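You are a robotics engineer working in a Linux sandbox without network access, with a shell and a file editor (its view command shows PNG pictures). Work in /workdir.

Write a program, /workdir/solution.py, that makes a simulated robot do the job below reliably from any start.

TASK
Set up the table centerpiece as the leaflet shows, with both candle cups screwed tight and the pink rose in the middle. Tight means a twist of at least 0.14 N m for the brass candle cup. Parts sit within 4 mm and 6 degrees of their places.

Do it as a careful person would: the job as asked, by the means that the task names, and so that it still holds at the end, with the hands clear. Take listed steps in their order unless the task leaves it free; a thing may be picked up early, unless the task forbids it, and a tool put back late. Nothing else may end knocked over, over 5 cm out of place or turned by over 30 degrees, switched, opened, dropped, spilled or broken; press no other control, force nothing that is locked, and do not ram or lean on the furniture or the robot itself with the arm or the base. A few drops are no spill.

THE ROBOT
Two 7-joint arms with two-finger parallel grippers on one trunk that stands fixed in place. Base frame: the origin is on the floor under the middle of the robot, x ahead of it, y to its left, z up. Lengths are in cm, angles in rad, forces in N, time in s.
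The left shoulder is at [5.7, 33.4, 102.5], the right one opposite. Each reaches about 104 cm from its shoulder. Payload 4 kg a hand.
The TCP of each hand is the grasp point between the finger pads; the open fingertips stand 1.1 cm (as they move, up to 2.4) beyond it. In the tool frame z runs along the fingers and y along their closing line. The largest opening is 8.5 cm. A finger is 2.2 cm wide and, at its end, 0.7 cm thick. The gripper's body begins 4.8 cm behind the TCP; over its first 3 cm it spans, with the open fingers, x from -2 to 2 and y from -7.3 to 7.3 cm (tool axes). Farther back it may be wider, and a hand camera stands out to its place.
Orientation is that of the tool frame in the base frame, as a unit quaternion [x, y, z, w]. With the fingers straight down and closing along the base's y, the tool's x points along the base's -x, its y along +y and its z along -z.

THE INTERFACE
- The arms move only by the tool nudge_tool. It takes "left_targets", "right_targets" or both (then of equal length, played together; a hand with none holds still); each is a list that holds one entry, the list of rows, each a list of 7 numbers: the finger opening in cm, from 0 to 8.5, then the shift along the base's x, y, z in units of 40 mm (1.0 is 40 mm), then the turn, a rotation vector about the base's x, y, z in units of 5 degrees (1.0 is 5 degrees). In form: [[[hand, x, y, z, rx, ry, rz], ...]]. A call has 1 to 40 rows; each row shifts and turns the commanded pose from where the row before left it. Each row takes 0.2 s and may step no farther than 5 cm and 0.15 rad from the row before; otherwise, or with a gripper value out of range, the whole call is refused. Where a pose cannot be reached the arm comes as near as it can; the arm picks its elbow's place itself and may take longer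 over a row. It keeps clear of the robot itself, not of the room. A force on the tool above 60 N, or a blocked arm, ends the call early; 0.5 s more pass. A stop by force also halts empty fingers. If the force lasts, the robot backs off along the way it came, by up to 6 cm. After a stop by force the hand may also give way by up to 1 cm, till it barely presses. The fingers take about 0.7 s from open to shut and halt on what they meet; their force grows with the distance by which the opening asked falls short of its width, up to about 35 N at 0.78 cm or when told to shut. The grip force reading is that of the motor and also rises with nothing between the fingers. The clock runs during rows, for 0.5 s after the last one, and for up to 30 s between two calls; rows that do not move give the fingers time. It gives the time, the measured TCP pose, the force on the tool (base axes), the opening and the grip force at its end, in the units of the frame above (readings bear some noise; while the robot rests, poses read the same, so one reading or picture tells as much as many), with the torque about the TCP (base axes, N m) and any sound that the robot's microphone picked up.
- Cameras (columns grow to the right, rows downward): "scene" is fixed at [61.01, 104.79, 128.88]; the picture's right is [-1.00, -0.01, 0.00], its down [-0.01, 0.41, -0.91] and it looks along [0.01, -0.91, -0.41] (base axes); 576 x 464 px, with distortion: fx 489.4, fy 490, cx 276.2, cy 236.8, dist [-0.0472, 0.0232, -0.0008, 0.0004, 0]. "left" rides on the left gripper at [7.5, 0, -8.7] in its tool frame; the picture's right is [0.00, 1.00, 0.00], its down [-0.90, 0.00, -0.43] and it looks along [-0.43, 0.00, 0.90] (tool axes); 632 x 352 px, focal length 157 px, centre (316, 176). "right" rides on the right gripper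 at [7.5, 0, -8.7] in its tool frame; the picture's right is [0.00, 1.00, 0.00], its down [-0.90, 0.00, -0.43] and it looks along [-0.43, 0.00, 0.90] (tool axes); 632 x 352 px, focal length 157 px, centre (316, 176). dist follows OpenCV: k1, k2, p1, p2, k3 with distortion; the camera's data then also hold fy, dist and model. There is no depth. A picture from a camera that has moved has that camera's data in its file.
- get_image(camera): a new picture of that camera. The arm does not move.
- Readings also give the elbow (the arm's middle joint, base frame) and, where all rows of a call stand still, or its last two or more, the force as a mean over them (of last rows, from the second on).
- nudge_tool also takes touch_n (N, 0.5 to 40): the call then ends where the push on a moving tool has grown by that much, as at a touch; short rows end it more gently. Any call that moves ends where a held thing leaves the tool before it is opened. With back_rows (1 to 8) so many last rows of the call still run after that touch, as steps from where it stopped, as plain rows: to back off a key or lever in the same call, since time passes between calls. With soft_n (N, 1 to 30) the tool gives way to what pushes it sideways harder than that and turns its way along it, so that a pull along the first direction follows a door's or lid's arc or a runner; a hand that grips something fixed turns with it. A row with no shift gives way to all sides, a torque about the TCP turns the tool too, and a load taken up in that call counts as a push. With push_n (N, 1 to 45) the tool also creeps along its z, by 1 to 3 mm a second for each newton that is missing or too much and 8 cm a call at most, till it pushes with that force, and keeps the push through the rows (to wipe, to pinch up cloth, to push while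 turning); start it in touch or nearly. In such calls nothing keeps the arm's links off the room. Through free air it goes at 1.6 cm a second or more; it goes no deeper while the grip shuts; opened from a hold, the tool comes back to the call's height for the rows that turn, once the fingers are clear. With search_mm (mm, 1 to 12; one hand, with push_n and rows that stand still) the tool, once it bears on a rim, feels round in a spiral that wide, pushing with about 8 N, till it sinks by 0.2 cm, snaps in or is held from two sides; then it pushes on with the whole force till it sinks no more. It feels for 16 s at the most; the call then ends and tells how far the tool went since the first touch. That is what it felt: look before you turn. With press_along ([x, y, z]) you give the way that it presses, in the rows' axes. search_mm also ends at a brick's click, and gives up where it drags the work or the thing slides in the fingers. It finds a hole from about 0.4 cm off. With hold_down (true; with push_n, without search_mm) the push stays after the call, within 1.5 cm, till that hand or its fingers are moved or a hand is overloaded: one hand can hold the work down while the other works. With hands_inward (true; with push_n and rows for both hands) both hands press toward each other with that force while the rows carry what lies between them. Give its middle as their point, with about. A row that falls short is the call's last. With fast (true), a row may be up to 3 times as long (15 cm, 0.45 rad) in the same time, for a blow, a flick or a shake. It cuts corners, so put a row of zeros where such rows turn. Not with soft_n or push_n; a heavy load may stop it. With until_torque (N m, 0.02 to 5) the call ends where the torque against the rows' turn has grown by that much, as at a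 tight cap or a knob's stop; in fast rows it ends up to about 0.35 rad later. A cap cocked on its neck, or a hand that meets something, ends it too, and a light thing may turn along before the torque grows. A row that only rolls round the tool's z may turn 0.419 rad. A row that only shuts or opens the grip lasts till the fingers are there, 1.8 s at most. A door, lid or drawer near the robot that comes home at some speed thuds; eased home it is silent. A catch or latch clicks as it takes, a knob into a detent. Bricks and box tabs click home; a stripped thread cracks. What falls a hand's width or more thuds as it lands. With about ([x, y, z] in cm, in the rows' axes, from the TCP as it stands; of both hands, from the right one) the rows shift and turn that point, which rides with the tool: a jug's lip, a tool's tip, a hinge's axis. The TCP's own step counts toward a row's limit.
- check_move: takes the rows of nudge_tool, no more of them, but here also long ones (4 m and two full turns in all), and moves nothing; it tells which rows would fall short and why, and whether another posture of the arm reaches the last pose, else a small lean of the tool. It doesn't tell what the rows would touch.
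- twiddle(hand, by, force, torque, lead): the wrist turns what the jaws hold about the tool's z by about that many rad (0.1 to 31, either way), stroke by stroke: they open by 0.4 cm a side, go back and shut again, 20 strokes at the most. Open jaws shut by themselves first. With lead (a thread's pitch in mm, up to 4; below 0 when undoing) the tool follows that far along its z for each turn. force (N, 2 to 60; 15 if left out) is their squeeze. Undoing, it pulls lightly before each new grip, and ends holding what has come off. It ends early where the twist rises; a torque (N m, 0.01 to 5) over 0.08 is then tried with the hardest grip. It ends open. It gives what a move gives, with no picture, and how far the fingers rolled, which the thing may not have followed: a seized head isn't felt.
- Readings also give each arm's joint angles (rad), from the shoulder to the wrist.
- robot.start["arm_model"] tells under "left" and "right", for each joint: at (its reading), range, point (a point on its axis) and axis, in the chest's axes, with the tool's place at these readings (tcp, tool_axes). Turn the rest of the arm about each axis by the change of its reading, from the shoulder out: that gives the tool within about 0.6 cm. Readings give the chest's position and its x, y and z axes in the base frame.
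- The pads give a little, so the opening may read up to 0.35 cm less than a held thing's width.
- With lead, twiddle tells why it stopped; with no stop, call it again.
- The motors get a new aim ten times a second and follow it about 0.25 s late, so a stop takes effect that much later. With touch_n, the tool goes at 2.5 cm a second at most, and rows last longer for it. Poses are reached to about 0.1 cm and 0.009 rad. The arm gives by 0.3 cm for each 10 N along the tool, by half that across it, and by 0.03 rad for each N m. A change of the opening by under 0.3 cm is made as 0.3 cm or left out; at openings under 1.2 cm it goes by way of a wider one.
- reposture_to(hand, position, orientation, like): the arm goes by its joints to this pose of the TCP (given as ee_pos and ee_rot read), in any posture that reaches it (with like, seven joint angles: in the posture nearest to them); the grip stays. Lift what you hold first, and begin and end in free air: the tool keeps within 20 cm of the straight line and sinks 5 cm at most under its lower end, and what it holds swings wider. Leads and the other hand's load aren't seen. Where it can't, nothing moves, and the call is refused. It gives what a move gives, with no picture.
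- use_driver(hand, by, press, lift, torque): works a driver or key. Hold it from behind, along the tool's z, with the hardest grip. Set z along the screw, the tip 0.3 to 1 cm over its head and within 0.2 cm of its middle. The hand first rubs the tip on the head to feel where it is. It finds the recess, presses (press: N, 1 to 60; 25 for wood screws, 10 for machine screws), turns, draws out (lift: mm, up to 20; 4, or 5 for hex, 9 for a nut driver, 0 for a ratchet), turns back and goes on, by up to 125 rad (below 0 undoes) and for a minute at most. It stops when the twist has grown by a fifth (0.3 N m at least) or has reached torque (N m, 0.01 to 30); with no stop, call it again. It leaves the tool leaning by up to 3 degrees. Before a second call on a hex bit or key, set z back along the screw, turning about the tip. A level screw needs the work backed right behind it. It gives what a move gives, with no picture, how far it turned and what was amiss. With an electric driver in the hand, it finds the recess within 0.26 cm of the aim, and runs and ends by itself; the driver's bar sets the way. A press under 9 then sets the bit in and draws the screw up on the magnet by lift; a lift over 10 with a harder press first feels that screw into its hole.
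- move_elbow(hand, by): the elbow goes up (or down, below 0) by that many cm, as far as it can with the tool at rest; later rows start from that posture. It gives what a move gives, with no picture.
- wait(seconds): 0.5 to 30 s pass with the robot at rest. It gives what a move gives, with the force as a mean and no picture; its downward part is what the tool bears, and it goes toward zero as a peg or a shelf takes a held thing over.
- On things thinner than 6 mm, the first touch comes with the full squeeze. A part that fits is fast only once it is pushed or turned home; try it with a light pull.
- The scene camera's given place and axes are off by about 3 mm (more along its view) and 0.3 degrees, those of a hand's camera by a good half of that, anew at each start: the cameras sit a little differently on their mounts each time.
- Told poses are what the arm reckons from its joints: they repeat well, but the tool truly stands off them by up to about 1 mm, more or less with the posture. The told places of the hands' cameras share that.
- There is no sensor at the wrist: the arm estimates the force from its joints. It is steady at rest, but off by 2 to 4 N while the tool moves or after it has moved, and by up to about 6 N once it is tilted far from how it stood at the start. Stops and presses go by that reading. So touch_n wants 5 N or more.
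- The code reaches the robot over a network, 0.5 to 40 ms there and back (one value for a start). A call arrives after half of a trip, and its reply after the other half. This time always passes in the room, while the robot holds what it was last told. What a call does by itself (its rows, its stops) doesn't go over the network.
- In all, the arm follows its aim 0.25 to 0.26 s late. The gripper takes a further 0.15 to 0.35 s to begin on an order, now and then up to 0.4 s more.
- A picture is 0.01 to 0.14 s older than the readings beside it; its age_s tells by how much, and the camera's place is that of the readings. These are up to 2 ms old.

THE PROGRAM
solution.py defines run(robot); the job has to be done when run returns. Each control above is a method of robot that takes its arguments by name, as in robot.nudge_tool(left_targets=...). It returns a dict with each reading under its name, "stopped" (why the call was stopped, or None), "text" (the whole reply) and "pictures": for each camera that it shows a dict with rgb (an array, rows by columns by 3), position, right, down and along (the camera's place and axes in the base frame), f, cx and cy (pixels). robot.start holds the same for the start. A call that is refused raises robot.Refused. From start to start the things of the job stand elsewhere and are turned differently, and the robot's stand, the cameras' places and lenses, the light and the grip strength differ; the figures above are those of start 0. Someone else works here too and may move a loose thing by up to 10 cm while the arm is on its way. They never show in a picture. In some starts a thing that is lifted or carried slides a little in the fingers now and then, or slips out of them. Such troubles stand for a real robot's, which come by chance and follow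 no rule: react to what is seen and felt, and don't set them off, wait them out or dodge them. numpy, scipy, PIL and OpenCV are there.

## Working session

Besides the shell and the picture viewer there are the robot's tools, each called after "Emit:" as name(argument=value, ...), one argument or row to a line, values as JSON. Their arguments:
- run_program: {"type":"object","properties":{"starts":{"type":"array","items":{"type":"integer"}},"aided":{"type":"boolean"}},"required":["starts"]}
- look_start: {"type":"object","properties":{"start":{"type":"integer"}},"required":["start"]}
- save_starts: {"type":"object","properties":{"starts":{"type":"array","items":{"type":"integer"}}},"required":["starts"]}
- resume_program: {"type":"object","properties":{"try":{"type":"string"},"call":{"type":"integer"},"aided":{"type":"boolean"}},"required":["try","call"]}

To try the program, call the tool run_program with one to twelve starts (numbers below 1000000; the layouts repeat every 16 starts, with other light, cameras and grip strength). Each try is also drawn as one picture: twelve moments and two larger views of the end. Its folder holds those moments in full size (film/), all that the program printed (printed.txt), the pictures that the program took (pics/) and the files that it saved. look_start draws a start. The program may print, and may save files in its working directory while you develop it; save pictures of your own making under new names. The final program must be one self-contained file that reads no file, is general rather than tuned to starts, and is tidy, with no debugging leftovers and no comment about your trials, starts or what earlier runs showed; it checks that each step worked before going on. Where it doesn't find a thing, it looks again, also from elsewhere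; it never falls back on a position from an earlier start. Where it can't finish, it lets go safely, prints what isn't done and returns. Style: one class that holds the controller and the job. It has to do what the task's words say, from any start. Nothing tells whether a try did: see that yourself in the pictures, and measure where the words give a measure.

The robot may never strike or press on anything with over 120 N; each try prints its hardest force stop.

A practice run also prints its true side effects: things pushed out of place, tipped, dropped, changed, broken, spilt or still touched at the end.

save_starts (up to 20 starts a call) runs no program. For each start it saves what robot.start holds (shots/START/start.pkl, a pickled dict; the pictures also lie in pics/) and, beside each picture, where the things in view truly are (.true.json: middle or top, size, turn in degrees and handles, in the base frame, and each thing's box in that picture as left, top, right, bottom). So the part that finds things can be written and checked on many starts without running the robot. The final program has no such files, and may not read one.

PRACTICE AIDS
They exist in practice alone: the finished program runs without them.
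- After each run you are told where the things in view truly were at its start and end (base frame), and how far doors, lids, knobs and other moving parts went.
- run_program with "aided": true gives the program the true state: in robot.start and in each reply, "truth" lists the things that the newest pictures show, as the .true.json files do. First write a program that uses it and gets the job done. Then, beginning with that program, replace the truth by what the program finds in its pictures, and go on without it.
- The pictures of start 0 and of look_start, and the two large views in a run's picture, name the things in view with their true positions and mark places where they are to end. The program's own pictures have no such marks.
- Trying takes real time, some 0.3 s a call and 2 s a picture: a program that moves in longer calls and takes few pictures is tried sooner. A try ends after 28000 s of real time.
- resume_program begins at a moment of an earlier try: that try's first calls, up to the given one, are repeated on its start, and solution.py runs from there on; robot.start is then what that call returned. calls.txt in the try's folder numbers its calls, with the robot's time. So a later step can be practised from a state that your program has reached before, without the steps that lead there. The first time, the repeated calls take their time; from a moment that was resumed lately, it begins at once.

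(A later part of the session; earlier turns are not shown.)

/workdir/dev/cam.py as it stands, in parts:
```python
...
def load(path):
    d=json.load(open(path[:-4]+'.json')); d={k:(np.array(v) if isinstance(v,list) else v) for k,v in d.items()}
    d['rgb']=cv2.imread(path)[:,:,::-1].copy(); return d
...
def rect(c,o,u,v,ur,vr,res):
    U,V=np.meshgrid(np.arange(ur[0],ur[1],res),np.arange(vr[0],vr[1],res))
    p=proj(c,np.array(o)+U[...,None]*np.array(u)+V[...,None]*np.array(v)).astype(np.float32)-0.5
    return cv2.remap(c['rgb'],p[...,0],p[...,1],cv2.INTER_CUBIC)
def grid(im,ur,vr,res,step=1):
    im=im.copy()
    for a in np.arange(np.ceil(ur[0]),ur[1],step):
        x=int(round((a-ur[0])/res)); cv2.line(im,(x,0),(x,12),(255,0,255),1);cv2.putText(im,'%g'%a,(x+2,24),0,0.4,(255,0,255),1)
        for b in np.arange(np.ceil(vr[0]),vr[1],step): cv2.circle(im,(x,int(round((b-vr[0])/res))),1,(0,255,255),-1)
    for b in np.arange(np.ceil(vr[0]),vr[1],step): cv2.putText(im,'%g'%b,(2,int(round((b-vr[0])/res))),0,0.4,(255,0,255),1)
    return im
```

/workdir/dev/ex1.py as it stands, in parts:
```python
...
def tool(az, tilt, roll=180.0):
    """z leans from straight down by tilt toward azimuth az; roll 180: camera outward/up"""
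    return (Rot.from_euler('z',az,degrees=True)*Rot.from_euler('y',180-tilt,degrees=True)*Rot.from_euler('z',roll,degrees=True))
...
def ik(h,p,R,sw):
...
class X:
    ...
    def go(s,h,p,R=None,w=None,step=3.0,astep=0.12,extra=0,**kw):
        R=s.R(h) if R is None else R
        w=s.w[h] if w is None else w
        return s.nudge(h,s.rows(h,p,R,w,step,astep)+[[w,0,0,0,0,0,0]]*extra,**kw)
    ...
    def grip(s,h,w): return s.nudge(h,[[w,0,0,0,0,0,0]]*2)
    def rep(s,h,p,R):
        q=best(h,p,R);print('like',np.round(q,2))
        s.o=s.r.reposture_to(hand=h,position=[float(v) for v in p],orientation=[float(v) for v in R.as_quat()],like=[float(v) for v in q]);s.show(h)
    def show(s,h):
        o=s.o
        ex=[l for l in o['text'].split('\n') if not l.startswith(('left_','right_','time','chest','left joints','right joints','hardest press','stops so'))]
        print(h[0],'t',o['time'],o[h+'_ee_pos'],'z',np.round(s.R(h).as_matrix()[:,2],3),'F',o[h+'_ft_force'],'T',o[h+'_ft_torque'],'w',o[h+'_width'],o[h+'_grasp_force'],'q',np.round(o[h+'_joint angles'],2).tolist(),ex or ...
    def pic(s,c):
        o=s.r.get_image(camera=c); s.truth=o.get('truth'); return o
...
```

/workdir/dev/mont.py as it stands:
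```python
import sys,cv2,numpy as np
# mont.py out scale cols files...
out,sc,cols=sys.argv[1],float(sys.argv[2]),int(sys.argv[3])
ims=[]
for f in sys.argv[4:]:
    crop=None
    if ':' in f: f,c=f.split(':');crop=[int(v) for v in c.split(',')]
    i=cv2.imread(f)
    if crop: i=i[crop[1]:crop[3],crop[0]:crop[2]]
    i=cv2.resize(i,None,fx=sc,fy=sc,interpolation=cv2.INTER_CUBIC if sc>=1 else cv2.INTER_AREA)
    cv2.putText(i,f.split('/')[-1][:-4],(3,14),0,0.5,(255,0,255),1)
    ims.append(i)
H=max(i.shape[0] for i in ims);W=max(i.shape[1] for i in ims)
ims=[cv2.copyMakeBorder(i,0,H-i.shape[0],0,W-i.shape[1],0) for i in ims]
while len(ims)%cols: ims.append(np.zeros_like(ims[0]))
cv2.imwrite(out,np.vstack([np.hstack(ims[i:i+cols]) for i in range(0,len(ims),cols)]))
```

Emit:
resume_program(
  try="004_start0",
  call=27,
  aided=true,
)

```text
start 0: the program ran to its end; ended at 118 s after 30 calls; force stops 0; side effects: cp cup1 is still touched; picture: runs/006_start0/film.png
truly, at the start (base frame, cm): centerpiece base middle [69.8, 19.5, 76.2], turned -136.0 degrees; glass tube vase middle [78.2, 41.9, 78.4], turned -158.0 degrees; white silk rose middle [39.0, 12.1, 75.2], turned 118.0 degrees; glass tube vase middle [88.4, 17.8, 78.4], turned -162.0 degrees; pink silk rose middle [66.5, -6.1, 75.2], turned -159.0 degrees; glass tube vase middle [91.6, 48.4, 78.4], turned 101.0 degrees; white silk rose middle [48.7, 1.1, 83.4], turned -57.0 degrees; red taper candle middle [97.6, 31.8, 82.7], turned -135.0 degrees; red taper candle middle [58.4, -9.1, 82.7], turned -137.0 degrees; brass candle cup middle [66.5, 33.9, 75.8], turned 83.0 degrees; brass candle cup middle [57.6, 21.6, 75.8], turned -134.0 degrees; rose holder middle [51.2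, -1.5, 75.8], turned -137.0 degrees
truly, at the end (base frame, cm): centerpiece base middle [69.8, 19.5, 76.2], turned -136.0 degrees; glass tube vase middle [78.2, 41.9, 78.4], turned -158.0 degrees; white silk rose middle [39.0, 12.1, 75.2], turned 118.0 degrees; glass tube vase middle [88.4, 17.8, 78.4], turned -162.0 degrees; pink silk rose middle [66.5, -6.1, 75.2], turned -159.0 degrees; glass tube vase middle [91.6, 48.4, 78.4], turned 101.0 degrees; white silk rose middle [48.7, 1.1, 83.4], turned -57.0 degrees; red taper candle middle [97.6, 31.8, 82.7], turned -135.0 degrees; red taper candle middle [58.4, -9.1, 82.7], turned -137.0 degrees; brass candle cup middle [66.5, 33.9, 75.8], turned 83.0 degrees; brass candle cup middle [58.6, 8.8, 79.6], turned -64.0 degrees; rose holder middle [51.2, -1.5, 75.8], turned -137.0 degrees; centerpiece leaflet middle [94.9, 0.0, 87.3], turned -129.0 degrees; vase holder middle [90.2, 39.2, 75.8], turned -135.0 degrees
 [0.07, 0.13, -0.1] w 2.97 34.1 q [-0.08, 1.51, -1.79, 1.29, 1.58, 1.79, 3.05] ['left hand out of reach, approached as far as the arm can: row 1 (row 1: joint 7 at its end (1 is at the shoulder); short by 0.0 cm and 0.087 rad)']
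   yaw 115.4 [(-136.0, [74.0, 78.5]), (-64.0, [77.7, 81.4])]
l t 114.8 [58.56, 8.77, 82.41] z [ 0.009 -0.008 -1.   ] F [-2.4, -2.2, -0.3] T [0.07, 0.13, -0.1] w 2.97 35.0 q [-0.08, 1.51, -1.79, 1.29, 1.58, 1.79, 3.05] ['left hand out of reach, approached as far as the arm can: row 1 (row 1: joint 7 at its end (1 is at the shoulder); short by 0.0 cm and 0.087 rad)']
   yaw 115.4 [(-136.0, [74.0, 78.5]), (-64.0, [77.7, 81.4])]
l t 115.5 [58.56, 8.77, 82.41] z [ 0.009 -0.008 -1.   ] F [-2.4, -2.2, -0.2] T [0.07, 0.13, -0.1] w 2.97 34.9 q [-0.08, 1.51, -1.79, 1.29, 1.58, 1.79, 3.05] ['left hand out of reach, approached as far as the arm can: row 1 (row 1: joint 7 at its end (1 is at the shoulder); short by 0.0 cm and 0.087 rad)']
   yaw 115.4 [(-136.0, [74.0, 78.5]), (-64.0, [77.7, 81.4])]
l t 116.2 [58.56, 8.77, 82.41] z [ 0.009 -0.008 -1.   ] F [-2.4, -2.2, -0.2] T [0.07, 0.13, -0.11] w 2.97 34.8 q [-0.08, 1.51, -1.79, 1.29, 1.58, 1.79, 3.05] ['left hand out of reach, approached as far as the arm can: row 1 (row 1: joint 7 at its end (1 is at the shoulder); short by 0.0 cm and 0.087 rad)']
   yaw 115.4 [(-136.0, [74.0, 78.5]), (-64.0, [77.7, 81.4])]
l t 117.0 [58.56, 8.77, 82.41] z [ 0.009 -0.008 -1.   ] F [-2.4, -2.2, -0.2] T [0.07, 0.13, -0.1] w 2.97 34.4 q [-0.08, 1.51, -1.79, 1.29, 1.58, 1.79, 3.05] ['left hand out of reach, approached as far as the arm can: row 1 (row 1: joint 7 at its end (1 is at the shoulder); short by 0.0 cm and 0.087 rad)']
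   yaw 115.4 [(-136.0, [74.0, 78.5]), (-64.0, [77.7, 81.4])]
l t 117.7 [58.56, 8.77, 82.41] z [ 0.009 -0.008 -1.   ] F [-2.3, -2.2, -0.2] T [0.06, 0.13, -0.09] w 2.97 34.5 q [-0.08, 1.51, -1.79, 1.29, 1.58, 1.79, 3.05] ['left hand out of reach, approached as far as the arm can: row 1 (row 1: joint 7 at its end (1 is at the shoulder); short by 0.0 cm and 0.087 rad)']
   yaw 115.4 [(-136.0, [74.0, 78.5]), (-64.0, [77.7, 81.4])]
l t 118.4 [58.56, 8.77, 82.41] z [ 0.009 -0.008 -1.   ] F [-2.3, -2.2, -0.2] T [0.06, 0.13, -0.1] w 2.97 35.0 q [-0.08, 1.51, -1.79, 1.29, 1.58, 1.79, 3.05] ['left hand out of reach, approached as far as the arm can: row 1 (row 1: joint 7 at its end (1 is at the shoulder); short by 0.0 cm and 0.087 rad)']
   yaw 115.4 [(-136.0, [74.0, 78.5]), (-64.0, [77.7, 81.4])]
```

```bash
cd /workdir; cat runs/006_start0/printed.txt | sed 's/ q \[[^]]*\]//; s/ z \[[^]]*\]//'
```

```text
  truth brass candle cup [58.6, 8.8, 80.0] -179.0 0 [78.1, 81.8]
l t 96.6 [58.64, 8.78, 82.45] F [0.6, -1.4, 1.0] T [0.1, 0.12, 0.01] w 4.49 0.1 ['fingers rolled: 16.406', 'strokes: 6']
  truth brass candle cup [58.6, 8.8, 79.6] -40.0 0 [77.7, 81.4]
l t 97.9 [58.64, 8.77, 82.45] F [0.6, -1.4, 1.2] T [0.09, 0.13, 0.02] w 2.97 35.2 
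l t 99.2 [58.64, 8.77, 82.45] F [0.8, -1.1, 1.7] T [0.06, 0.06, -0.04] w 2.97 34.9 
   yaw 130.2 [(-136.0, [74.0, 78.5]), (-50.0, [77.7, 81.4])]
l t 100.8 [58.59, 8.78, 82.44] F [-1.2, 0.3, 1.1] T [0.06, 0.07, -0.07] w 2.97 34.4 
   yaw 120.4 [(-136.0, [74.0, 78.5]), (-59.0, [77.7, 81.4])]
l t 102.0 [58.56, 8.76, 82.41] F [-2.4, -2.4, -0.4] T [0.1, 0.11, -0.09] w 2.97 35.1 ['left hand out of reach, approached as far as the arm can: row 1 (row 1: joint 7 at its end (1 is at the shoulder); short by 0.1 cm and 0.087 rad)']
   yaw 115.4 [(-136.0, [74.0, 78.5]), (-64.0, [77.7, 81.4])]
l t 102.7 [58.56, 8.76, 82.41] F [-2.5, -2.3, -0.3] T [0.1, 0.11, -0.1] w 2.97 35.3 ['left hand out of reach, approached as far as the arm can: row 1 (row 1: joint 7 at its end (1 is at the shoulder); short by 0.0 cm and 0.175 rad)']
   yaw 115.4 [(-136.0, [74.0, 78.5]), (-64.0, [77.7, 81.4])]
l t 103.4 [58.56, 8.77, 82.41] F [-2.5, -2.2, -0.3] T [0.08, 0.11, -0.09] w 2.97 35.0 ['left hand out of reach, approached as far as the arm can: row 1 (row 1: joint 7 at its end (1 is at the shoulder); short by 0.0 cm and 0.175 rad)']
   yaw 115.4 [(-136.0, [74.0, 78.5]), (-64.0, [77.7, 81.4])]
l t 104.1 [58.56, 8.77, 82.41] F [-2.4, -2.2, -0.4] T [0.08, 0.12, -0.09] w 2.97 34.8 ['left hand out of reach, approached as far as the arm can: row 1 (row 1: joint 7 at its end (1 is at the shoulder); short by 0.0 cm and 0.175 rad)']
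   yaw 115.4 [(-136.0, [74.0, 78.5]), (-64.0, [77.7, 81.4])]
l t 104.8 [58.56, 8.77, 82.41] F [-2.5, -2.2, -0.4] T [0.07, 0.12, -0.09] w 2.97 34.9 ['left hand out of reach, approached as far as the arm can: row 1 (row 1: joint 7 at its end (1 is at the shoulder); short by 0.0 cm and 0.087 rad)']
   yaw 115.4 [(-136.0, [74.0, 78.5]), (-64.0, [77.7, 81.4])]
l t 105.5 [58.56, 8.77, 82.41] F [-2.5, -2.2, -0.3] T [0.06, 0.13, -0.11] w 2.97 34.6 ['left hand out of reach, approached as far as the arm can: row 1 (row 1: joint 7 at its end (1 is at the shoulder); short by 0.0 cm and 0.087 rad)']
   yaw 115.4 [(-136.0, [74.0, 78.5]), (-64.0, [77.7, 81.4])]
l t 106.2 [58.56, 8.77, 82.41] F [-2.4, -2.2, -0.3] T [0.06, 0.13, -0.1] w 2.97 34.4 ['left hand out of reach, approached as far as the arm can: row 1 (row 1: joint 7 at its end (1 is at the shoulder); short by 0.0 cm and 0.087 rad)']
   yaw 115.4 [(-136.0, [74.0, 78.5]), (-64.0, [77.7, 81.4])]
l t 107.0 [58.56, 8.77, 82.41] F [-2.4, -2.2, -0.2] T [0.06, 0.13, -0.11] w 2.97 35.0 ['left hand out of reach, approached as far as the arm can: row 1 (row 1: joint 7 at its end (1 is at the shoulder); short by 0.0 cm and 0.087 rad)']
   yaw 115.4 [(-136.0, [74.0, 78.5]), (-64.0, [77.7, 81.4])]
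l t 107.7 [58.56, 8.77, 82.41] F [-2.5, -2.2, -0.3] T [0.08, 0.11, -0.11] w 2.97 34.5 ['left hand out of reach, approached as far as the arm can: row 1 (row 1: joint 7 at its end (1 is at the shoulder); short by 0.0 cm and 0.087 rad)']
   yaw 115.4 [(-136.0, [74.0, 78.5]), (-64.0, [77.7, 81.4])]
l t 108.4 [58.56, 8.77, 82.41] F [-2.5, -2.2, -0.2] T [0.08, 0.11, -0.12] w 2.97 35.4 ['left hand out of reach, approached as far as the arm can: row 1 (row 1: joint 7 at its end (1 is at the shoulder); short by 0.0 cm and 0.087 rad)']
   yaw 115.4 [(-136.0, [74.0, 78.5]), (-64.0, [77.7, 81.4])]
l t 109.1 [58.56, 8.77, 82.41] F [-2.5, -2.3, -0.3] T [0.08, 0.11, -0.09] w 2.97 34.6 ['left hand out of reach, approached as far as the arm can: row 1 (row 1: joint 7 at its end (1 is at the shoulder); short by 0.0 cm and 0.087 rad)']
   yaw 115.4 [(-136.0, [74.0, 78.5]), (-64.0, [77.7, 81.4])]
l t 109.8 [58.56, 8.77, 82.41] F [-2.4, -2.2, -0.3] T [0.06, 0.13, -0.08] w 2.97 34.7 ['left hand out of reach, approached as far as the arm can: row 1 (row 1: joint 7 at its end (1 is at the shoulder); short by 0.0 cm and 0.087 rad)']
   yaw 115.4 [(-136.0, [74.0, 78.5]), (-64.0, [77.7, 81.4])]
l t 110.5 [58.56, 8.77, 82.41] F [-2.4, -2.2, -0.3] T [0.06, 0.15, -0.08] w 2.97 35.2 ['left hand out of reach, approached as far as the arm can: row 1 (row 1: joint 7 at its end (1 is at the shoulder); short by 0.0 cm and 0.087 rad)']
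   yaw 115.4 [(-136.0, [74.0, 78.5]), (-64.0, [77.7, 81.4])]
l t 111.2 [58.56, 8.77, 82.41] F [-2.3, -2.3, -0.3] T [0.08, 0.14, -0.1] w 2.97 34.6 ['left hand out of reach, approached as far as the arm can: row 1 (row 1: joint 7 at its end (1 is at the shoulder); short by 0.0 cm and 0.087 rad)']
   yaw 115.4 [(-136.0, [74.0, 78.5]), (-64.0, [77.7, 81.4])]
l t 112.0 [58.56, 8.77, 82.41] F [-2.4, -2.2, -0.3] T [0.09, 0.11, -0.11] w 2.97 34.4 ['left hand out of reach, approached as far as the arm can: row 1 (row 1: joint 7 at its end (1 is at the shoulder); short by 0.0 cm and 0.087 rad)']
   yaw 115.4 [(-136.0, [74.0, 78.5]), (-64.0, [77.7, 81.4])]
l t 112.7 [58.56, 8.77, 82.41] F [-2.4, -2.3, -0.3] T [0.08, 0.12, -0.09] w 2.97 34.2 ['left hand out of reach, approached as far as the arm can: row 1 (row 1: joint 7 at its end (1 is at the shoulder); short by 0.0 cm and 0.087 rad)']
   yaw 115.4 [(-136.0, [74.0, 78.5]), (-64.0, [77.7, 81.4])]
l t 113.4 [58.56, 8.77, 82.41] F [-2.4, -2.2, -0.2] T [0.06, 0.13, -0.1] w 2.97 34.8 ['left hand out of reach, approached as far as the arm can: row 1 (row 1: joint 7 at its end (1 is at the shoulder); short by 0.0 cm and 0.087 rad)']
   yaw 115.4 [(-136.0, [74.0, 78.5]), (-64.0, [77.7, 81.4])]
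l t 114.1 [58.56, 8.77, 82.41] F [-2.4, -2.3, -0.2] T [0.07, 0.13, -0.1] w 2.97 34.1 ['left hand out of reach, approached as far as the arm can: row 1 (row 1: joint 7 at its end (1 is at the shoulder); short by 0.0 cm and 0.087 rad)']
   yaw 115.4 [(-136.0, [74.0, 78.5]), (-64.0, [77.7, 81.4])]
l t 114.8 [58.56, 8.77, 82.41] F [-2.4, -2.2, -0.3] T [0.07, 0.13, -0.1] w 2.97 35.0 ['left hand out of reach, approached as far as the arm can: row 1 (row 1: joint 7 at its end (1 is at the shoulder); short by 0.0 cm and 0.087 rad)']
   yaw 115.4 [(-136.0, [74.0, 78.5]), (-64.0, [77.7, 81.4])]
l t 115.5 [58.56, 8.77, 82.41] F [-2.4, -2.2, -0.2] T [0.07, 0.13, -0.1] w 2.97 34.9 ['left hand out of reach, approached as far as the arm can: row 1 (row 1: joint 7 at its end (1 is at the shoulder); short by 0.0 cm and 0.087 rad)']
   yaw 115.4 [(-136.0, [74.0, 78.5]), (-64.0, [77.7, 81.4])]
l t 116.2 [58.56, 8.77, 82.41] F [-2.4, -2.2, -0.2] T [0.07, 0.13, -0.11] w 2.97 34.8 ['left hand out of reach, approached as far as the arm can: row 1 (row 1: joint 7 at its end (1 is at the shoulder); short by 0.0 cm and 0.087 rad)']
   yaw 115.4 [(-136.0, [74.0, 78.5]), (-64.0, [77.7, 81.4])]
l t 117.0 [58.56, 8.77, 82.41] F [-2.4, -2.2, -0.2] T [0.07, 0.13, -0.1] w 2.97 34.4 ['left hand out of reach, approached as far as the arm can: row 1 (row 1: joint 7 at its end (1 is at the shoulder); short by 0.0 cm and 0.087 rad)']
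   yaw 115.4 [(-136.0, [74.0, 78.5]), (-64.0, [77.7, 81.4])]
l t 117.7 [58.56, 8.77, 82.41] F [-2.3, -2.2, -0.2] T [0.06, 0.13, -0.09] w 2.97 34.5 ['left hand out of reach, approached as far as the arm can: row 1 (row 1: joint 7 at its end (1 is at the shoulder); short by 0.0 cm and 0.087 rad)']
   yaw 115.4 [(-136.0, [74.0, 78.5]), (-64.0, [77.7, 81.4])]
l t 118.4 [58.56, 8.77, 82.41] F [-2.3, -2.2, -0.2] T [0.06, 0.13, -0.1] w 2.97 35.0 ['left hand out of reach, approached as far as the arm can: row 1 (row 1: joint 7 at its end (1 is at the shoulder); short by 0.0 cm and 0.087 rad)']
   yaw 115.4 [(-136.0, [74.0, 78.5]), (-64.0, [77.7, 81.4])]
```

```bash
cd /workdir; cat dev/ex1.py > solution.py; cat >> solution.py <<'E'
def run(robot):
    x=X(robot);L='left'
    x.rep(L,[58,45,108],tool(-20,60))
    x.go(L,[63,37,80],tool(-45,115),w=8.5);x.pic(L)
E
cat dev/ex1.py > solution.py; cat >> solution.py <<'E'
def run(robot):
    x=X(robot);L='left'
    x.rep(L,[58,42,110],tool(-20,80,0))
    x.go(L,[65,36,95],tool(-45,90,0))
    x.go(L,[66.5,33.9,85.5],tool(-45,90,0));x.pic(L)
    x.go(L,[66,41.9,86.5],tool(0,90,0))
    x.go(L,[76.2,41.9,87.5],tool(0,90,0));x.pic(L)
    x.go(L,[76.2,41.9,100],tool(0,90,0))
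    x.go(L,[93,31.8,94],tool(0,90,0));x.pic(L)
    x.go(L,[70,31.8,105],tool(0,90,0))
    x.go(L,[52,9,98],tool(-45,90,0))
    x.go(L,[48.7,7,97],tool(-70,90,0));x.pic(L)
    x.go(L,[55,20,110],tool(-45,90,0))
    x.go(L,[55,5,110],tool(-45,90,0));x.pic(L)
    x.go(L,[55,20,110],tool(-45,90,0))
    x.rep(L,[52,12,108],tool(0,0));x.pic(L);x.pic('right')
    x.go('right',[50,-5,104],tool(90,70),astep=0.14);x.pic('right')
    x.go(L,[52,12,108],tool(90,0));x.pic('right')
    x.grip(L,0);x.pic('right')
E
python3 - <<'E'
import re
s=open('/workdir/solution.py').read()
s=s.replace("x.go('right',[50,-5,104],tool(90,70),astep=0.14)","x.o=robot.reposture_to(hand='right',position=[50,-6,108],orientation=[float(v) for v in tool(60,75).as_quat()],like=[float(v) for v in min(ik('right',[50,-6,108],tool(60,75),0.0),key=lambda q:abs(q[6]))]);x.show('right')")
open('/workdir/solution.py','w').write(s)
E
```

```text
(no output)
```

Emit:
run_program(
  starts=[0],
  aided=true,
)

```text
start 0: the program ran to its end; ended at 57 s after 27 calls; force stops 0; side effects: none; picture: runs/007_start0/film.png
truly, at the start (base frame, cm): centerpiece base middle [69.8, 19.5, 76.2], turned -136.0 degrees; glass tube vase middle [78.2, 41.9, 78.4], turned -158.0 degrees; white silk rose middle [39.0, 12.1, 75.2], turned 118.0 degrees; glass tube vase middle [88.4, 17.8, 78.4], turned -162.0 degrees; pink silk rose middle [66.5, -6.1, 75.2], turned -159.0 degrees; glass tube vase middle [91.6, 48.4, 78.4], turned 101.0 degrees; white silk rose middle [48.7, 1.1, 83.4], turned -57.0 degrees; red taper candle middle [97.6, 31.8, 82.7], turned -135.0 degrees; red taper candle middle [58.4, -9.1, 82.7], turned -137.0 degrees; brass candle cup middle [66.5, 33.9, 75.8], turned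 83.0 degrees; brass candle cup middle [57.6, 21.6, 75.8], turned -134.0 degrees; rose holder middle [51.2, -1.5, 75.8], turned -137.0 degrees
truly, at the end (base frame, cm): centerpiece base middle [69.8, 19.5, 76.2], turned -136.0 degrees; glass tube vase middle [78.2, 41.9, 78.4], turned -158.0 degrees; white silk rose middle [39.0, 12.1, 75.2], turned 118.0 degrees; glass tube vase middle [88.4, 17.8, 78.4], turned -162.0 degrees; pink silk rose middle [66.5, -6.1, 75.2], turned -159.0 degrees; glass tube vase middle [91.6, 48.4, 78.4], turned 101.0 degrees; white silk rose middle [48.7, 1.1, 83.4], turned -57.0 degrees; red taper candle middle [97.6, 31.8, 82.7], turned -135.0 degrees; red taper candle middle [58.4, -9.1, 82.7], turned -137.0 degrees; brass candle cup middle [66.5, 33.9, 75.8], turned 83.0 degrees; brass candle cup middle [57.6, 21.6, 75.8], turned -134.0 degrees; rose holder middle [51.2, -1.5, 75.8], turned -137.0 degrees
 [74.26, 31.77, 102.9] z [1.    0.001 0.001] F [2.4, 2.3, 1.0] T [0.08, 0.01, -0.51] w 8.51 0.0 q [-0.46, 2.2, -2.33, 2.09, -3.06, 1.34, 2.49] ['left hand out of reach, approached as far as the arm can: row 8 (row 8: joint 2, 5 at its end (1 is at the shoulder); short by 1.9 cm and 0.0 rad)']
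l t 26.1 [73.95, 31.35, 102.69] z [ 1.    -0.007  0.001] F [1.5, 1.4, 2.8] T [0.0, 0.36, -0.32] w 8.51 0.0 q [-0.46, 2.2, -2.32, 2.1, -3.06, 1.34, 2.48] ['left hand out of reach, approached as far as the arm can: row 1 (row 1: joint 2, 5 at its end (1 is at the shoulder); short by 2.4 cm and 0.07 rad)']
l t 26.8 [73.86, 31.22, 102.67] z [ 1.    -0.007  0.001] F [1.2, 1.7, 2.3] T [0.02, 0.24, -0.38] w 8.51 0.1 q [-0.46, 2.2, -2.32, 2.11, -3.05, 1.34, 2.48] ['left hand out of reach, approached as far as the arm can: row 1 (row 1: joint 2, 5 at its end (1 is at the shoulder); short by 2.8 cm and 0.105 rad)']
l t 27.5 [73.77, 31.23, 102.68] z [ 1.    -0.007  0.001] F [1.0, 0.8, 2.1] T [0.04, 0.2, -0.25] w 8.51 0.1 q [-0.46, 2.2, -2.31, 2.11, -3.05, 1.34, 2.48] ['left hand out of reach, approached as far as the arm can: row 1 (row 1: joint 2, 5 at its end (1 is at the shoulder); short by 2.8 cm and 0.105 rad)']
l t 28.2 [73.6, 31.05, 102.58] z [ 1.    -0.016  0.   ] F [0.7, 1.1, 2.8] T [0.1, 0.33, -0.38] w 8.51 0.0 q [-0.48, 2.2, -2.3, 2.12, -3.06, 1.34, 2.47] ['left hand out of reach, approached as far as the arm can: row 1 (row 1: joint 2, 5 at its end (1 is at the shoulder); short by 2.6 cm and 0.07 rad)']
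l t 29.0 [73.48, 31.09, 102.6] z [ 1.    -0.016  0.003] F [2.6, 1.4, 2.1] T [0.13, 0.21, -0.47] w 8.51 0.1 q [-0.48, 2.2, -2.3, 2.12, -3.06, 1.34, 2.47] ['left hand out of reach, approached as far as the arm can: row 1 (row 1: joint 2, 5 at its end (1 is at the shoulder); short by 2.8 cm and 0.087 rad)']
like [ 0.23  0.49 -0.35  1.13  0.16  1.55 -0.55]
l t 40.9 [52.08, 12.0, 108.01] z [-0.004  0.002 -1.   ] F [1.0, -1.8, -0.7] T [0.11, 0.02, -0.04] w 8.51 0.0 q [0.21, 0.51, -0.4, 1.11, 0.19, 1.56, -0.56] 
r t 51.3 [50.0, -6.02, 108.02] z [ 0.489  0.834 -0.255] F [-2.2, -1.2, 2.3] T [0.21, -0.1, 0.13] w 8.51 0.0 q [-0.01, 0.3, -0.05, 2.29, 1.21, -1.04, -0.52] 
l t 54.6 [51.87, 11.99, 108.0] z [ 0.004  0.001 -1.   ] F [1.2, -2.5, -0.3] T [0.22, 0.07, -0.06] w 8.51 0.0 q [0.41, 0.47, -0.04, 1.14, 0.02, 1.53, -2.01] 
l t 56.8 [51.86, 11.98, 108.0] z [ 0.004  0.001 -1.   ] F [1.1, -2.2, -0.1] T [0.18, 0.02, -0.07] w 0.0 27.3 q [0.41, 0.47, -0.04, 1.14, 0.02, 1.53, -2.02]
```

```bash
cd /workdir/runs/007_start0; sed 's/ F \[[^]]*\] T \[[^]]*\]//' printed.txt | cut -c1-330; cd pics;  python3 /workdir/dev/mont.py /workdir/v/a.png 1.4 2 $(ls *.png | grep -v ^000 | sed -n '1,4p;8,11p')
```

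```text
like [-1.1   0.38 -0.52  2.25 -1.95  0.97 -0.43]
l t 9.2 [57.99, 42.0, 109.98] z [ 0.925 -0.338 -0.174] w 8.51 0.0 q [-1.1, 0.39, -0.52, 2.24, -1.95, 0.97, -0.43] 
l t 11.6 [65.05, 36.03, 95.07] z [ 0.709 -0.705 -0.001] w 8.51 0.0 q [-0.89, 1.08, -0.45, 1.83, -1.59, 1.16, -0.26] 
l t 12.9 [66.45, 33.9, 85.47] z [ 0.708 -0.706  0.002] w 8.51 0.1 q [-0.83, 1.31, -0.44, 1.74, -1.6, 1.15, -0.1] 
l t 15.0 [66.02, 41.92, 86.54] z [ 1.    -0.003  0.   ] w 8.51 0.0 q [-0.8, 1.41, -0.62, 2.2, -2.59, 1.56, 0.73] 
l t 17.1 [76.22, 41.88, 87.43] z [ 1.    -0.003  0.   ] w 8.51 0.1 q [-0.71, 1.36, -0.69, 1.9, -2.71, 1.31, 0.63] 
l t 18.6 [76.22, 41.83, 100.02] z [ 1.    -0.001 -0.   ] w 8.51 0.0 q [-0.76, 1.07, -0.82, 1.99, -2.9, 1.14, 0.61] 
l t 21.3 [93.02, 31.91, 94.1] z [1.    0.003 0.   ] w 8.51 0.1 q [-0.37, 1.32, -0.78, 1.38, -3.03, 0.95, 0.68] 
l t 25.4 [74.26, 31.77, 102.9] z [1.    0.001 0.001] w 8.51 0.0 q [-0.46, 2.2, -2.33, 2.09, -3.06, 1.34, 2.49] ['left hand out of reach, approached as far as the arm can: row 8 (row 8: joint 2, 5 at its end (1 is at the shoulder); short by 1.9 cm and 0.0 rad)']
l t 26.1 [73.95, 31.35, 102.69] z [ 1.    -0.007  0.001] w 8.51 0.0 q [-0.46, 2.2, -2.32, 2.1, -3.06, 1.34, 2.48] ['left hand out of reach, approached as far as the arm can: row 1 (row 1: joint 2, 5 at its end (1 is at the shoulder); short by 2.4 cm and 0.07 rad)']
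l t 26.8 [73.86, 31.22, 102.67] z [ 1.    -0.007  0.001] w 8.51 0.1 q [-0.46, 2.2, -2.32, 2.11, -3.05, 1.34, 2.48] ['left hand out of reach, approached as far as the arm can: row 1 (row 1: joint 2, 5 at its end (1 is at the shoulder); short by 2.8 cm and 0.105 rad)']
l t 27.5 [73.77, 31.23, 102.68] z [ 1.    -0.007  0.001] w 8.51 0.1 q [-0.46, 2.2, -2.31, 2.11, -3.05, 1.34, 2.48] ['left hand out of reach, approached as far as the arm can: row 1 (row 1: joint 2, 5 at its end (1 is at the shoulder); short by 2.8 cm and 0.105 rad)']
l t 28.2 [73.6, 31.05, 102.58] z [ 1.    -0.016  0.   ] w 8.51 0.0 q [-0.48, 2.2, -2.3, 2.12, -3.06, 1.34, 2.47] ['left hand out of reach, approached as far as the arm can: row 1 (row 1: joint 2, 5 at its end (1 is at the shoulder); short by 2.6 cm and 0.07 rad)']
l t 29.0 [73.48, 31.09, 102.6] z [ 1.    -0.016  0.003] w 8.51 0.1 q [-0.48, 2.2, -2.3, 2.12, -3.06, 1.34, 2.47] ['left hand out of reach, approached as far as the arm can: row 1 (row 1: joint 2, 5 at its end (1 is at the shoulder); short by 2.8 cm and 0.087 rad)']
like [ 0.23  0.49 -0.35  1.13  0.16  1.55 -0.55]
l t 40.9 [52.08, 12.0, 108.01] z [-0.004  0.002 -1.   ] w 8.51 0.0 q [0.21, 0.51, -0.4, 1.11, 0.19, 1.56, -0.56] 
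r t 51.3 [50.0, -6.02, 108.02] z [ 0.489  0.834 -0.255] w 8.51 0.0 q [-0.01, 0.3, -0.05, 2.29, 1.21, -1.04, -0.52] 
l t 54.6 [51.87, 11.99, 108.0] z [ 0.004  0.001 -1.   ] w 8.51 0.0 q [0.41, 0.47, -0.04, 1.14, 0.02, 1.53, -2.01] 
l t 56.8 [51.86, 11.98, 108.0] z [ 0.004  0.001 -1.   ] w 0.0 27.3 q [0.41, 0.47, -0.04, 1.14, 0.02, 1.53, -2.02] 
```

View /workdir/v/a.png

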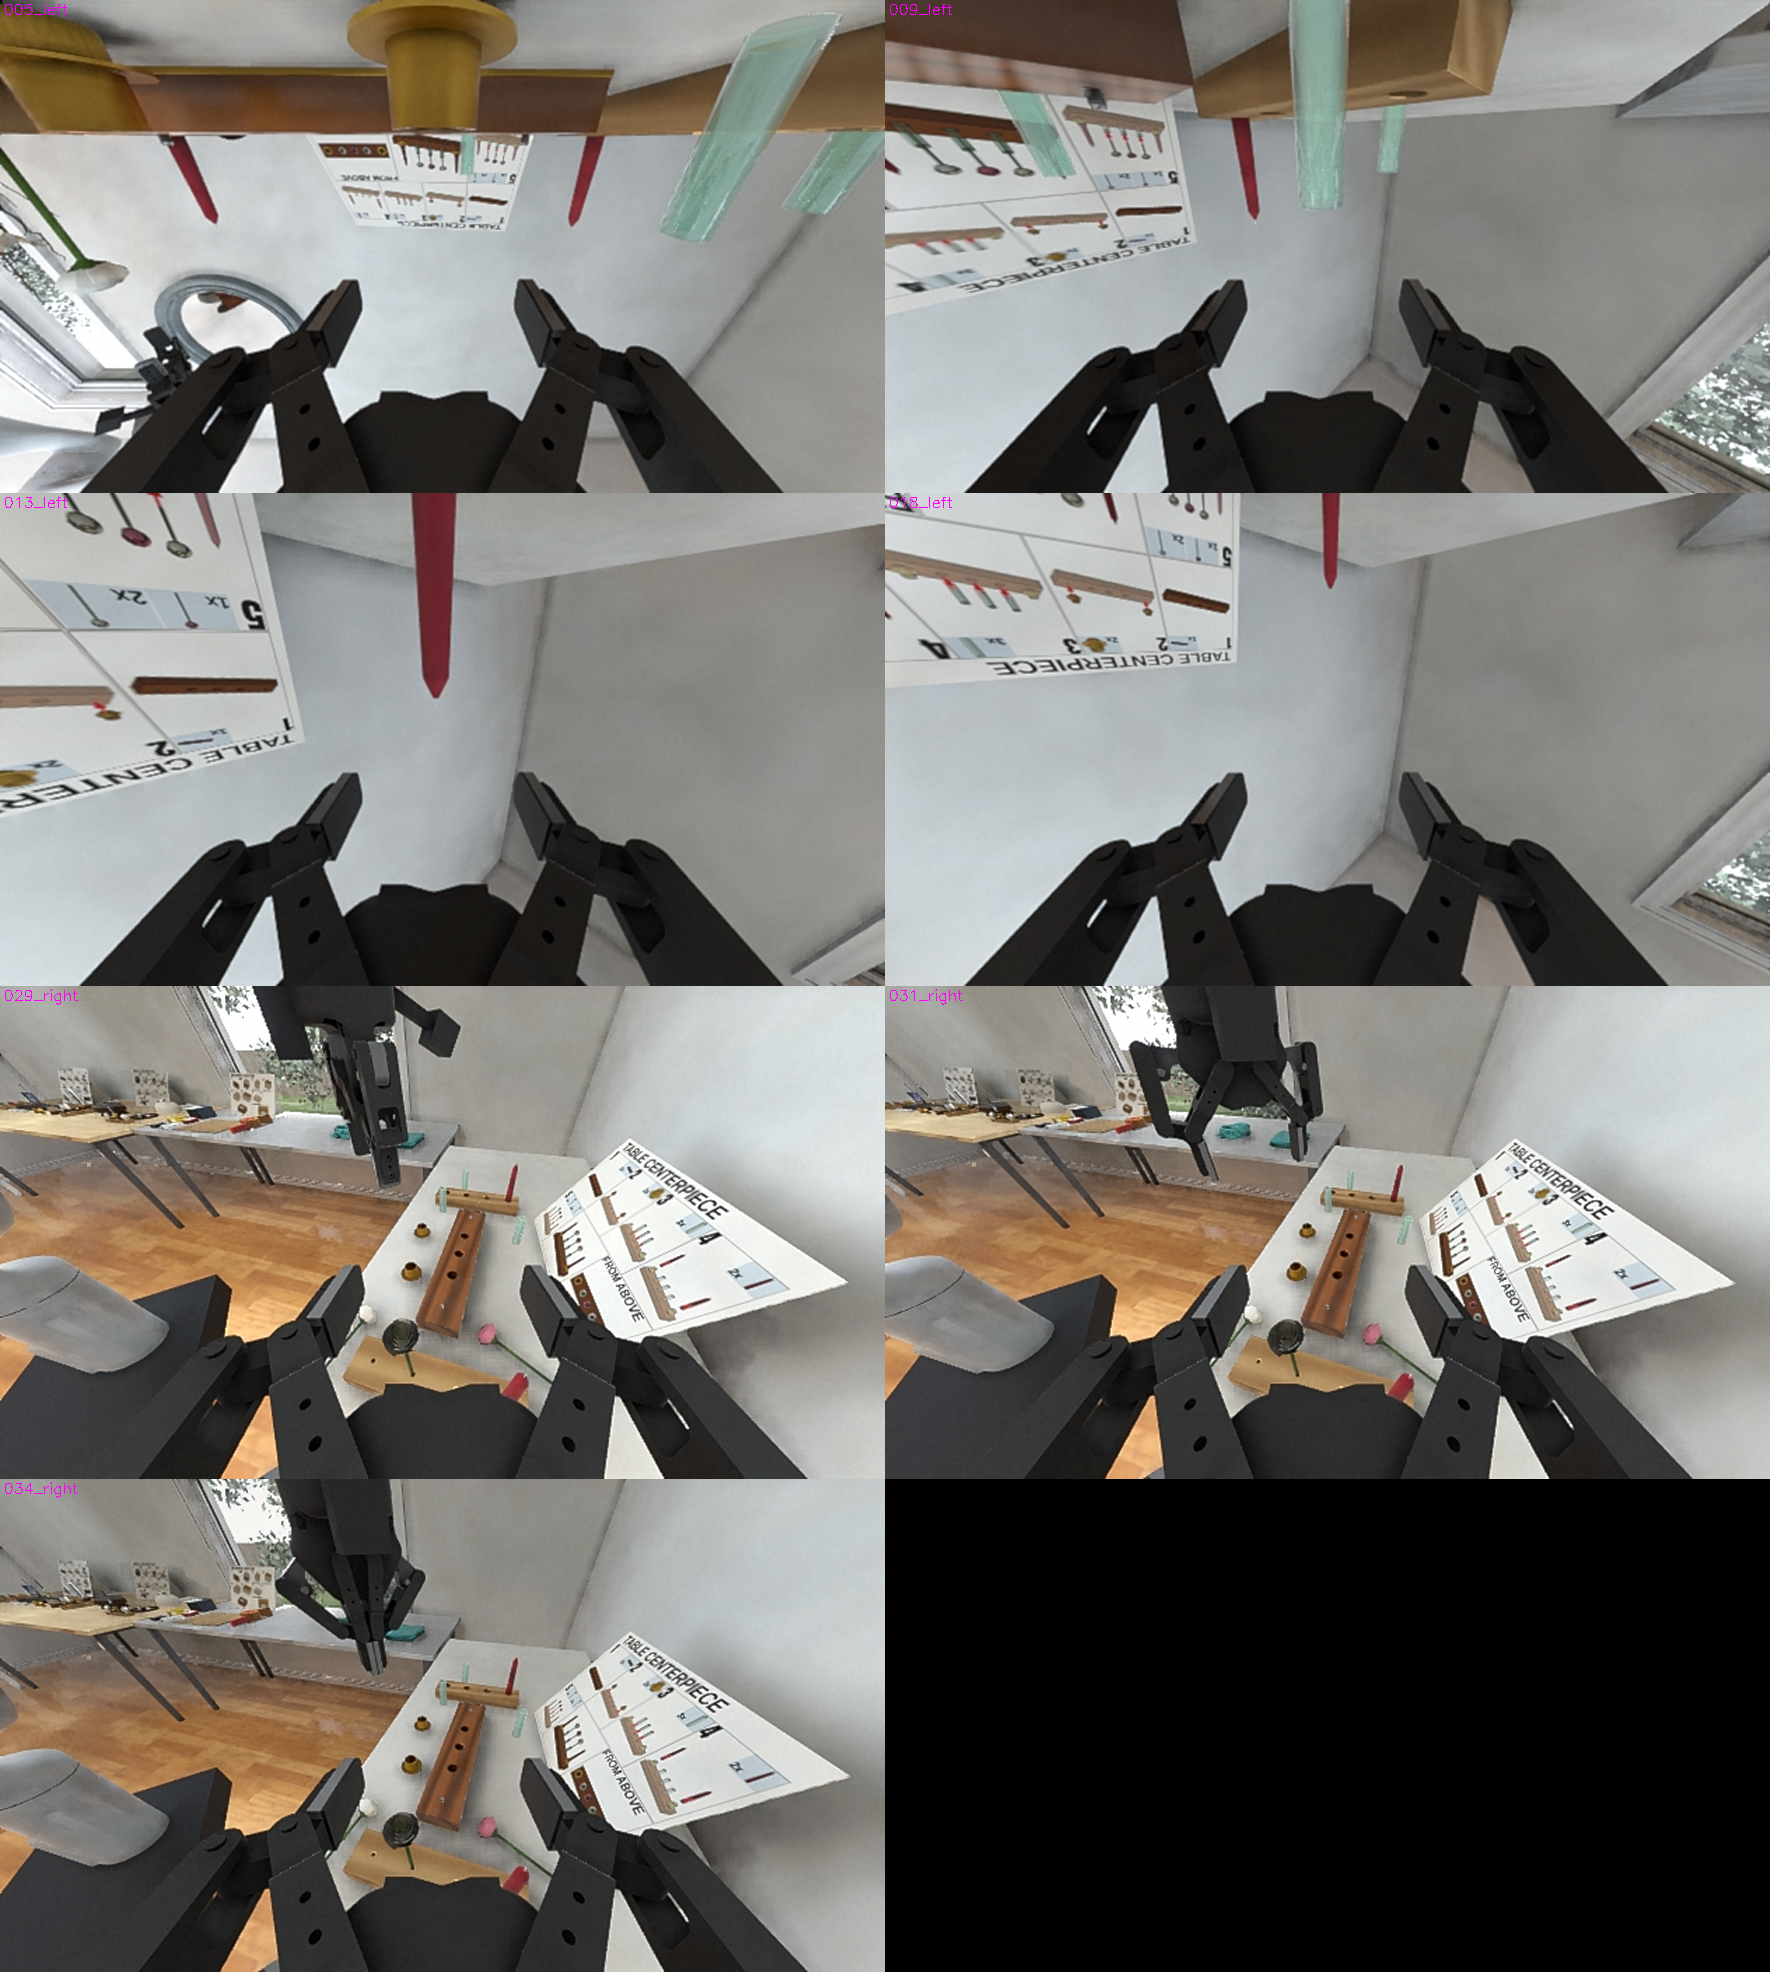

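```bash
cd /workdir; cat > dev/iktest.py <<'E'
import sys;sys.path.insert(0,'dev')
from ex1 import *
d=pickle.load(open('shots/0/start.pkl','rb'))
m=d['arm_model']['left'];P=np.array(m['point'])+d['chest position'];A=np.array(m['axis']);A/=np.linalg.norm(A,axis=1)[:,None];at=np.array(m['at'])
def fk(q):
    R=np.eye(3);t=np.zeros(3);ps=[];ax=[]
    for i in range(7):
        ps.append(R@P[i]+t);ax.append(R@A[i])
        Ri=Rot.from_rotvec(A[i]*(q[i]-at[i])).as_matrix()
        t=t+R@(P[i]-Ri@P[i]);R=R@Ri
    return R@(np.array(m['tcp'])+d['chest position'])+t,R@np.array(m['tool_axes']).T,np.array(ps),np.array(ax)
def track(q,p,R,W=np.ones(7)):
    q=np.array(q,float);p0,R0,_,_=fk(q);rv=Rot.from_matrix(R.as_matrix()@R0.T).as_rotvec()
    for s in np.linspace(0,1,21)[1:]:
        pt=p0+s*(np.array(p)-p0);Rt=Rot.from_rotvec(rv*s).as_matrix()@R0
        for k in range(3):
            pp,RR,ps,ax=fk(q);J=np.vstack([np.cross(ax,pp-ps).T/100,ax.T])
            e=np.r_[(pt-pp)/100,Rot.from_matrix(Rt@RR.T).as_rotvec()]
            q+=W*(np.linalg.pinv(J*W)@e)
    return q
seqs=[([-1.1,0.39,-0.52,2.24,-1.95,0.97,-0.43],[([65,36,95],tool(-45,90,0),[-0.89,1.08,-0.45,1.83,-1.59,1.16,-0.26]),([66.5,33.9,85.5],tool(-45,90,0),[-0.83,1.31,-0.44,1.74,-1.6,1.15,-0.1]),([66,41.9,86.5],tool(0,90,0),[-0.8,1.41,-0.62,2.2,-2.59,1.56,0.73]),([76.2,41.9,87.5],tool(0,90,0),[-0.71,1.36,-0.69,1.9,-2.71,1.31,0.63]),([76.2,41.9,100],tool(0,90,0),[-0.76,1.07,-0.82,1.99,-2.9,1.14,0.61]),([93,31.8,94],tool(0,90,0),[-0.37,1.32,-0.78,1.38,-3.03,0.95,0.68])]),
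([-0.04,0.48,-0.36,1.15,0.16,1.54,-0.29],[([57.6,21.6,88],tool(45,0),[0.14,0.68,-0.13,1.46,0.1,1.01,-1.08]),([57.6,21.6,78.4],tool(45,0),[0.15,0.82,-0.1,1.54,0.1,0.79,-1.09]),([57.6,21.6,88.4],tool(45,0),[0.14,0.67,-0.13,1.45,0.09,1.03,-1.08]),([50,12,104],tool(0,0),[0.24,0.46,-0.34,1.3,0.16,1.4,-0.57]),([58.67,8.57,88],tool(0,0),[0.29,0.8,-0.28,1.23,0.22,1.14,-0.58])]),
([-0.635,0.543,-1.293,1.475,0.522,1.51,2.496],[([60,20,100],tool(0,0,0),[-0.211,0.836,-1.066,1.101,0.709,1.555,2.457])])]
for q,S in seqs:
    for p,R,qt in S:
        print(np.round(track(q,p,R)-qt,2), np.round(fk(qt)[0]-p,2));q=qt
E
python3 dev/iktest.py
python3 -c "
import sys;sys.path.insert(0,'dev')
from cam import *
o=[]
def side(f,P,ur,vr,res):
    c=load(f);d=np.array(P)-c['position'];d[2]=0;d/=np.linalg.norm(d);u=np.cross(d,[0,0,1.])
    im=rect(c,P,u,[0,0,-1],ur,vr,res);im=grid(im,ur,vr,res);return cv2.copyMakeBorder(im,0,900-im.shape[0],0,5,0)
o.append(side('runs/007_start0/pics/005_left.png',[66.5,33.9,74],(-3.5,3.5),(-5,1),0.0125))
o.append(side('runs/007_start0/pics/009_left.png',[78.2,41.9,74],(-2.5,2.5),(-10,1),0.0125))
o.append(side('runs/007_start0/pics/013_left.png',[97.6,31.8,75.2],(-2.5,2.5),(-16.5,0),0.02))
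o.append(side('shots/7/pics/000_scene.png',[28.7,11.9,74.6],(-3.5,3.5),(-19,1),0.025))
o.append(side('shots/7/pics/000_scene.png',[46.8,33.7,74],(-3.5,3.5),(-6,2),0.02))
cv2.imwrite('v/a.png',np.hstack(o)[:,:,::-1])
"
```

```text
[-0.01  0.   -0.02  0.    0.01 -0.01  0.01] [ 0.16  0.14 -0.08]
[ 0.01 -0.01  0.02 -0.   -0.01  0.01 -0.  ] [-0.13 -0.22  0.17]
[ 0.   -0.    0.   -0.   -0.01  0.   -0.  ] [-0.11 -0.31  0.04]
[ 0.    0.   -0.01  0.01 -0.   -0.    0.  ] [0.15 0.46 0.3 ]
[ 0.   -0.    0.01  0.    0.    0.01 -0.  ] [ 0.12 -0.03  0.2 ]
[ 0. -0.  0. -0.  0. -0.  0.] [-0.03  0.08 -0.06]
[-0.01 -0.   -0.02 -0.01  0.01  0.01 -0.01] [-0.12  0.04 -0.42]
[-0.   -0.   -0.01 -0.    0.02  0.   -0.  ] [-0.07  0.26 -0.27]
[ 0.    0.    0.01 -0.   -0.   -0.    0.01] [-0.18 -0.15 -0.03]
[-0.02  0.01 -0.03  0.    0.    0.   -0.01] [ 0.16 -0.05  0.28]
[-0.    0.   -0.01 -0.01  0.01  0.01 -0.01] [-0.09  0.11 -0.01]
[-0.    0.   -0.01  0.    0.01  0.   -0.01] [0.04 0.09 0.05]
```

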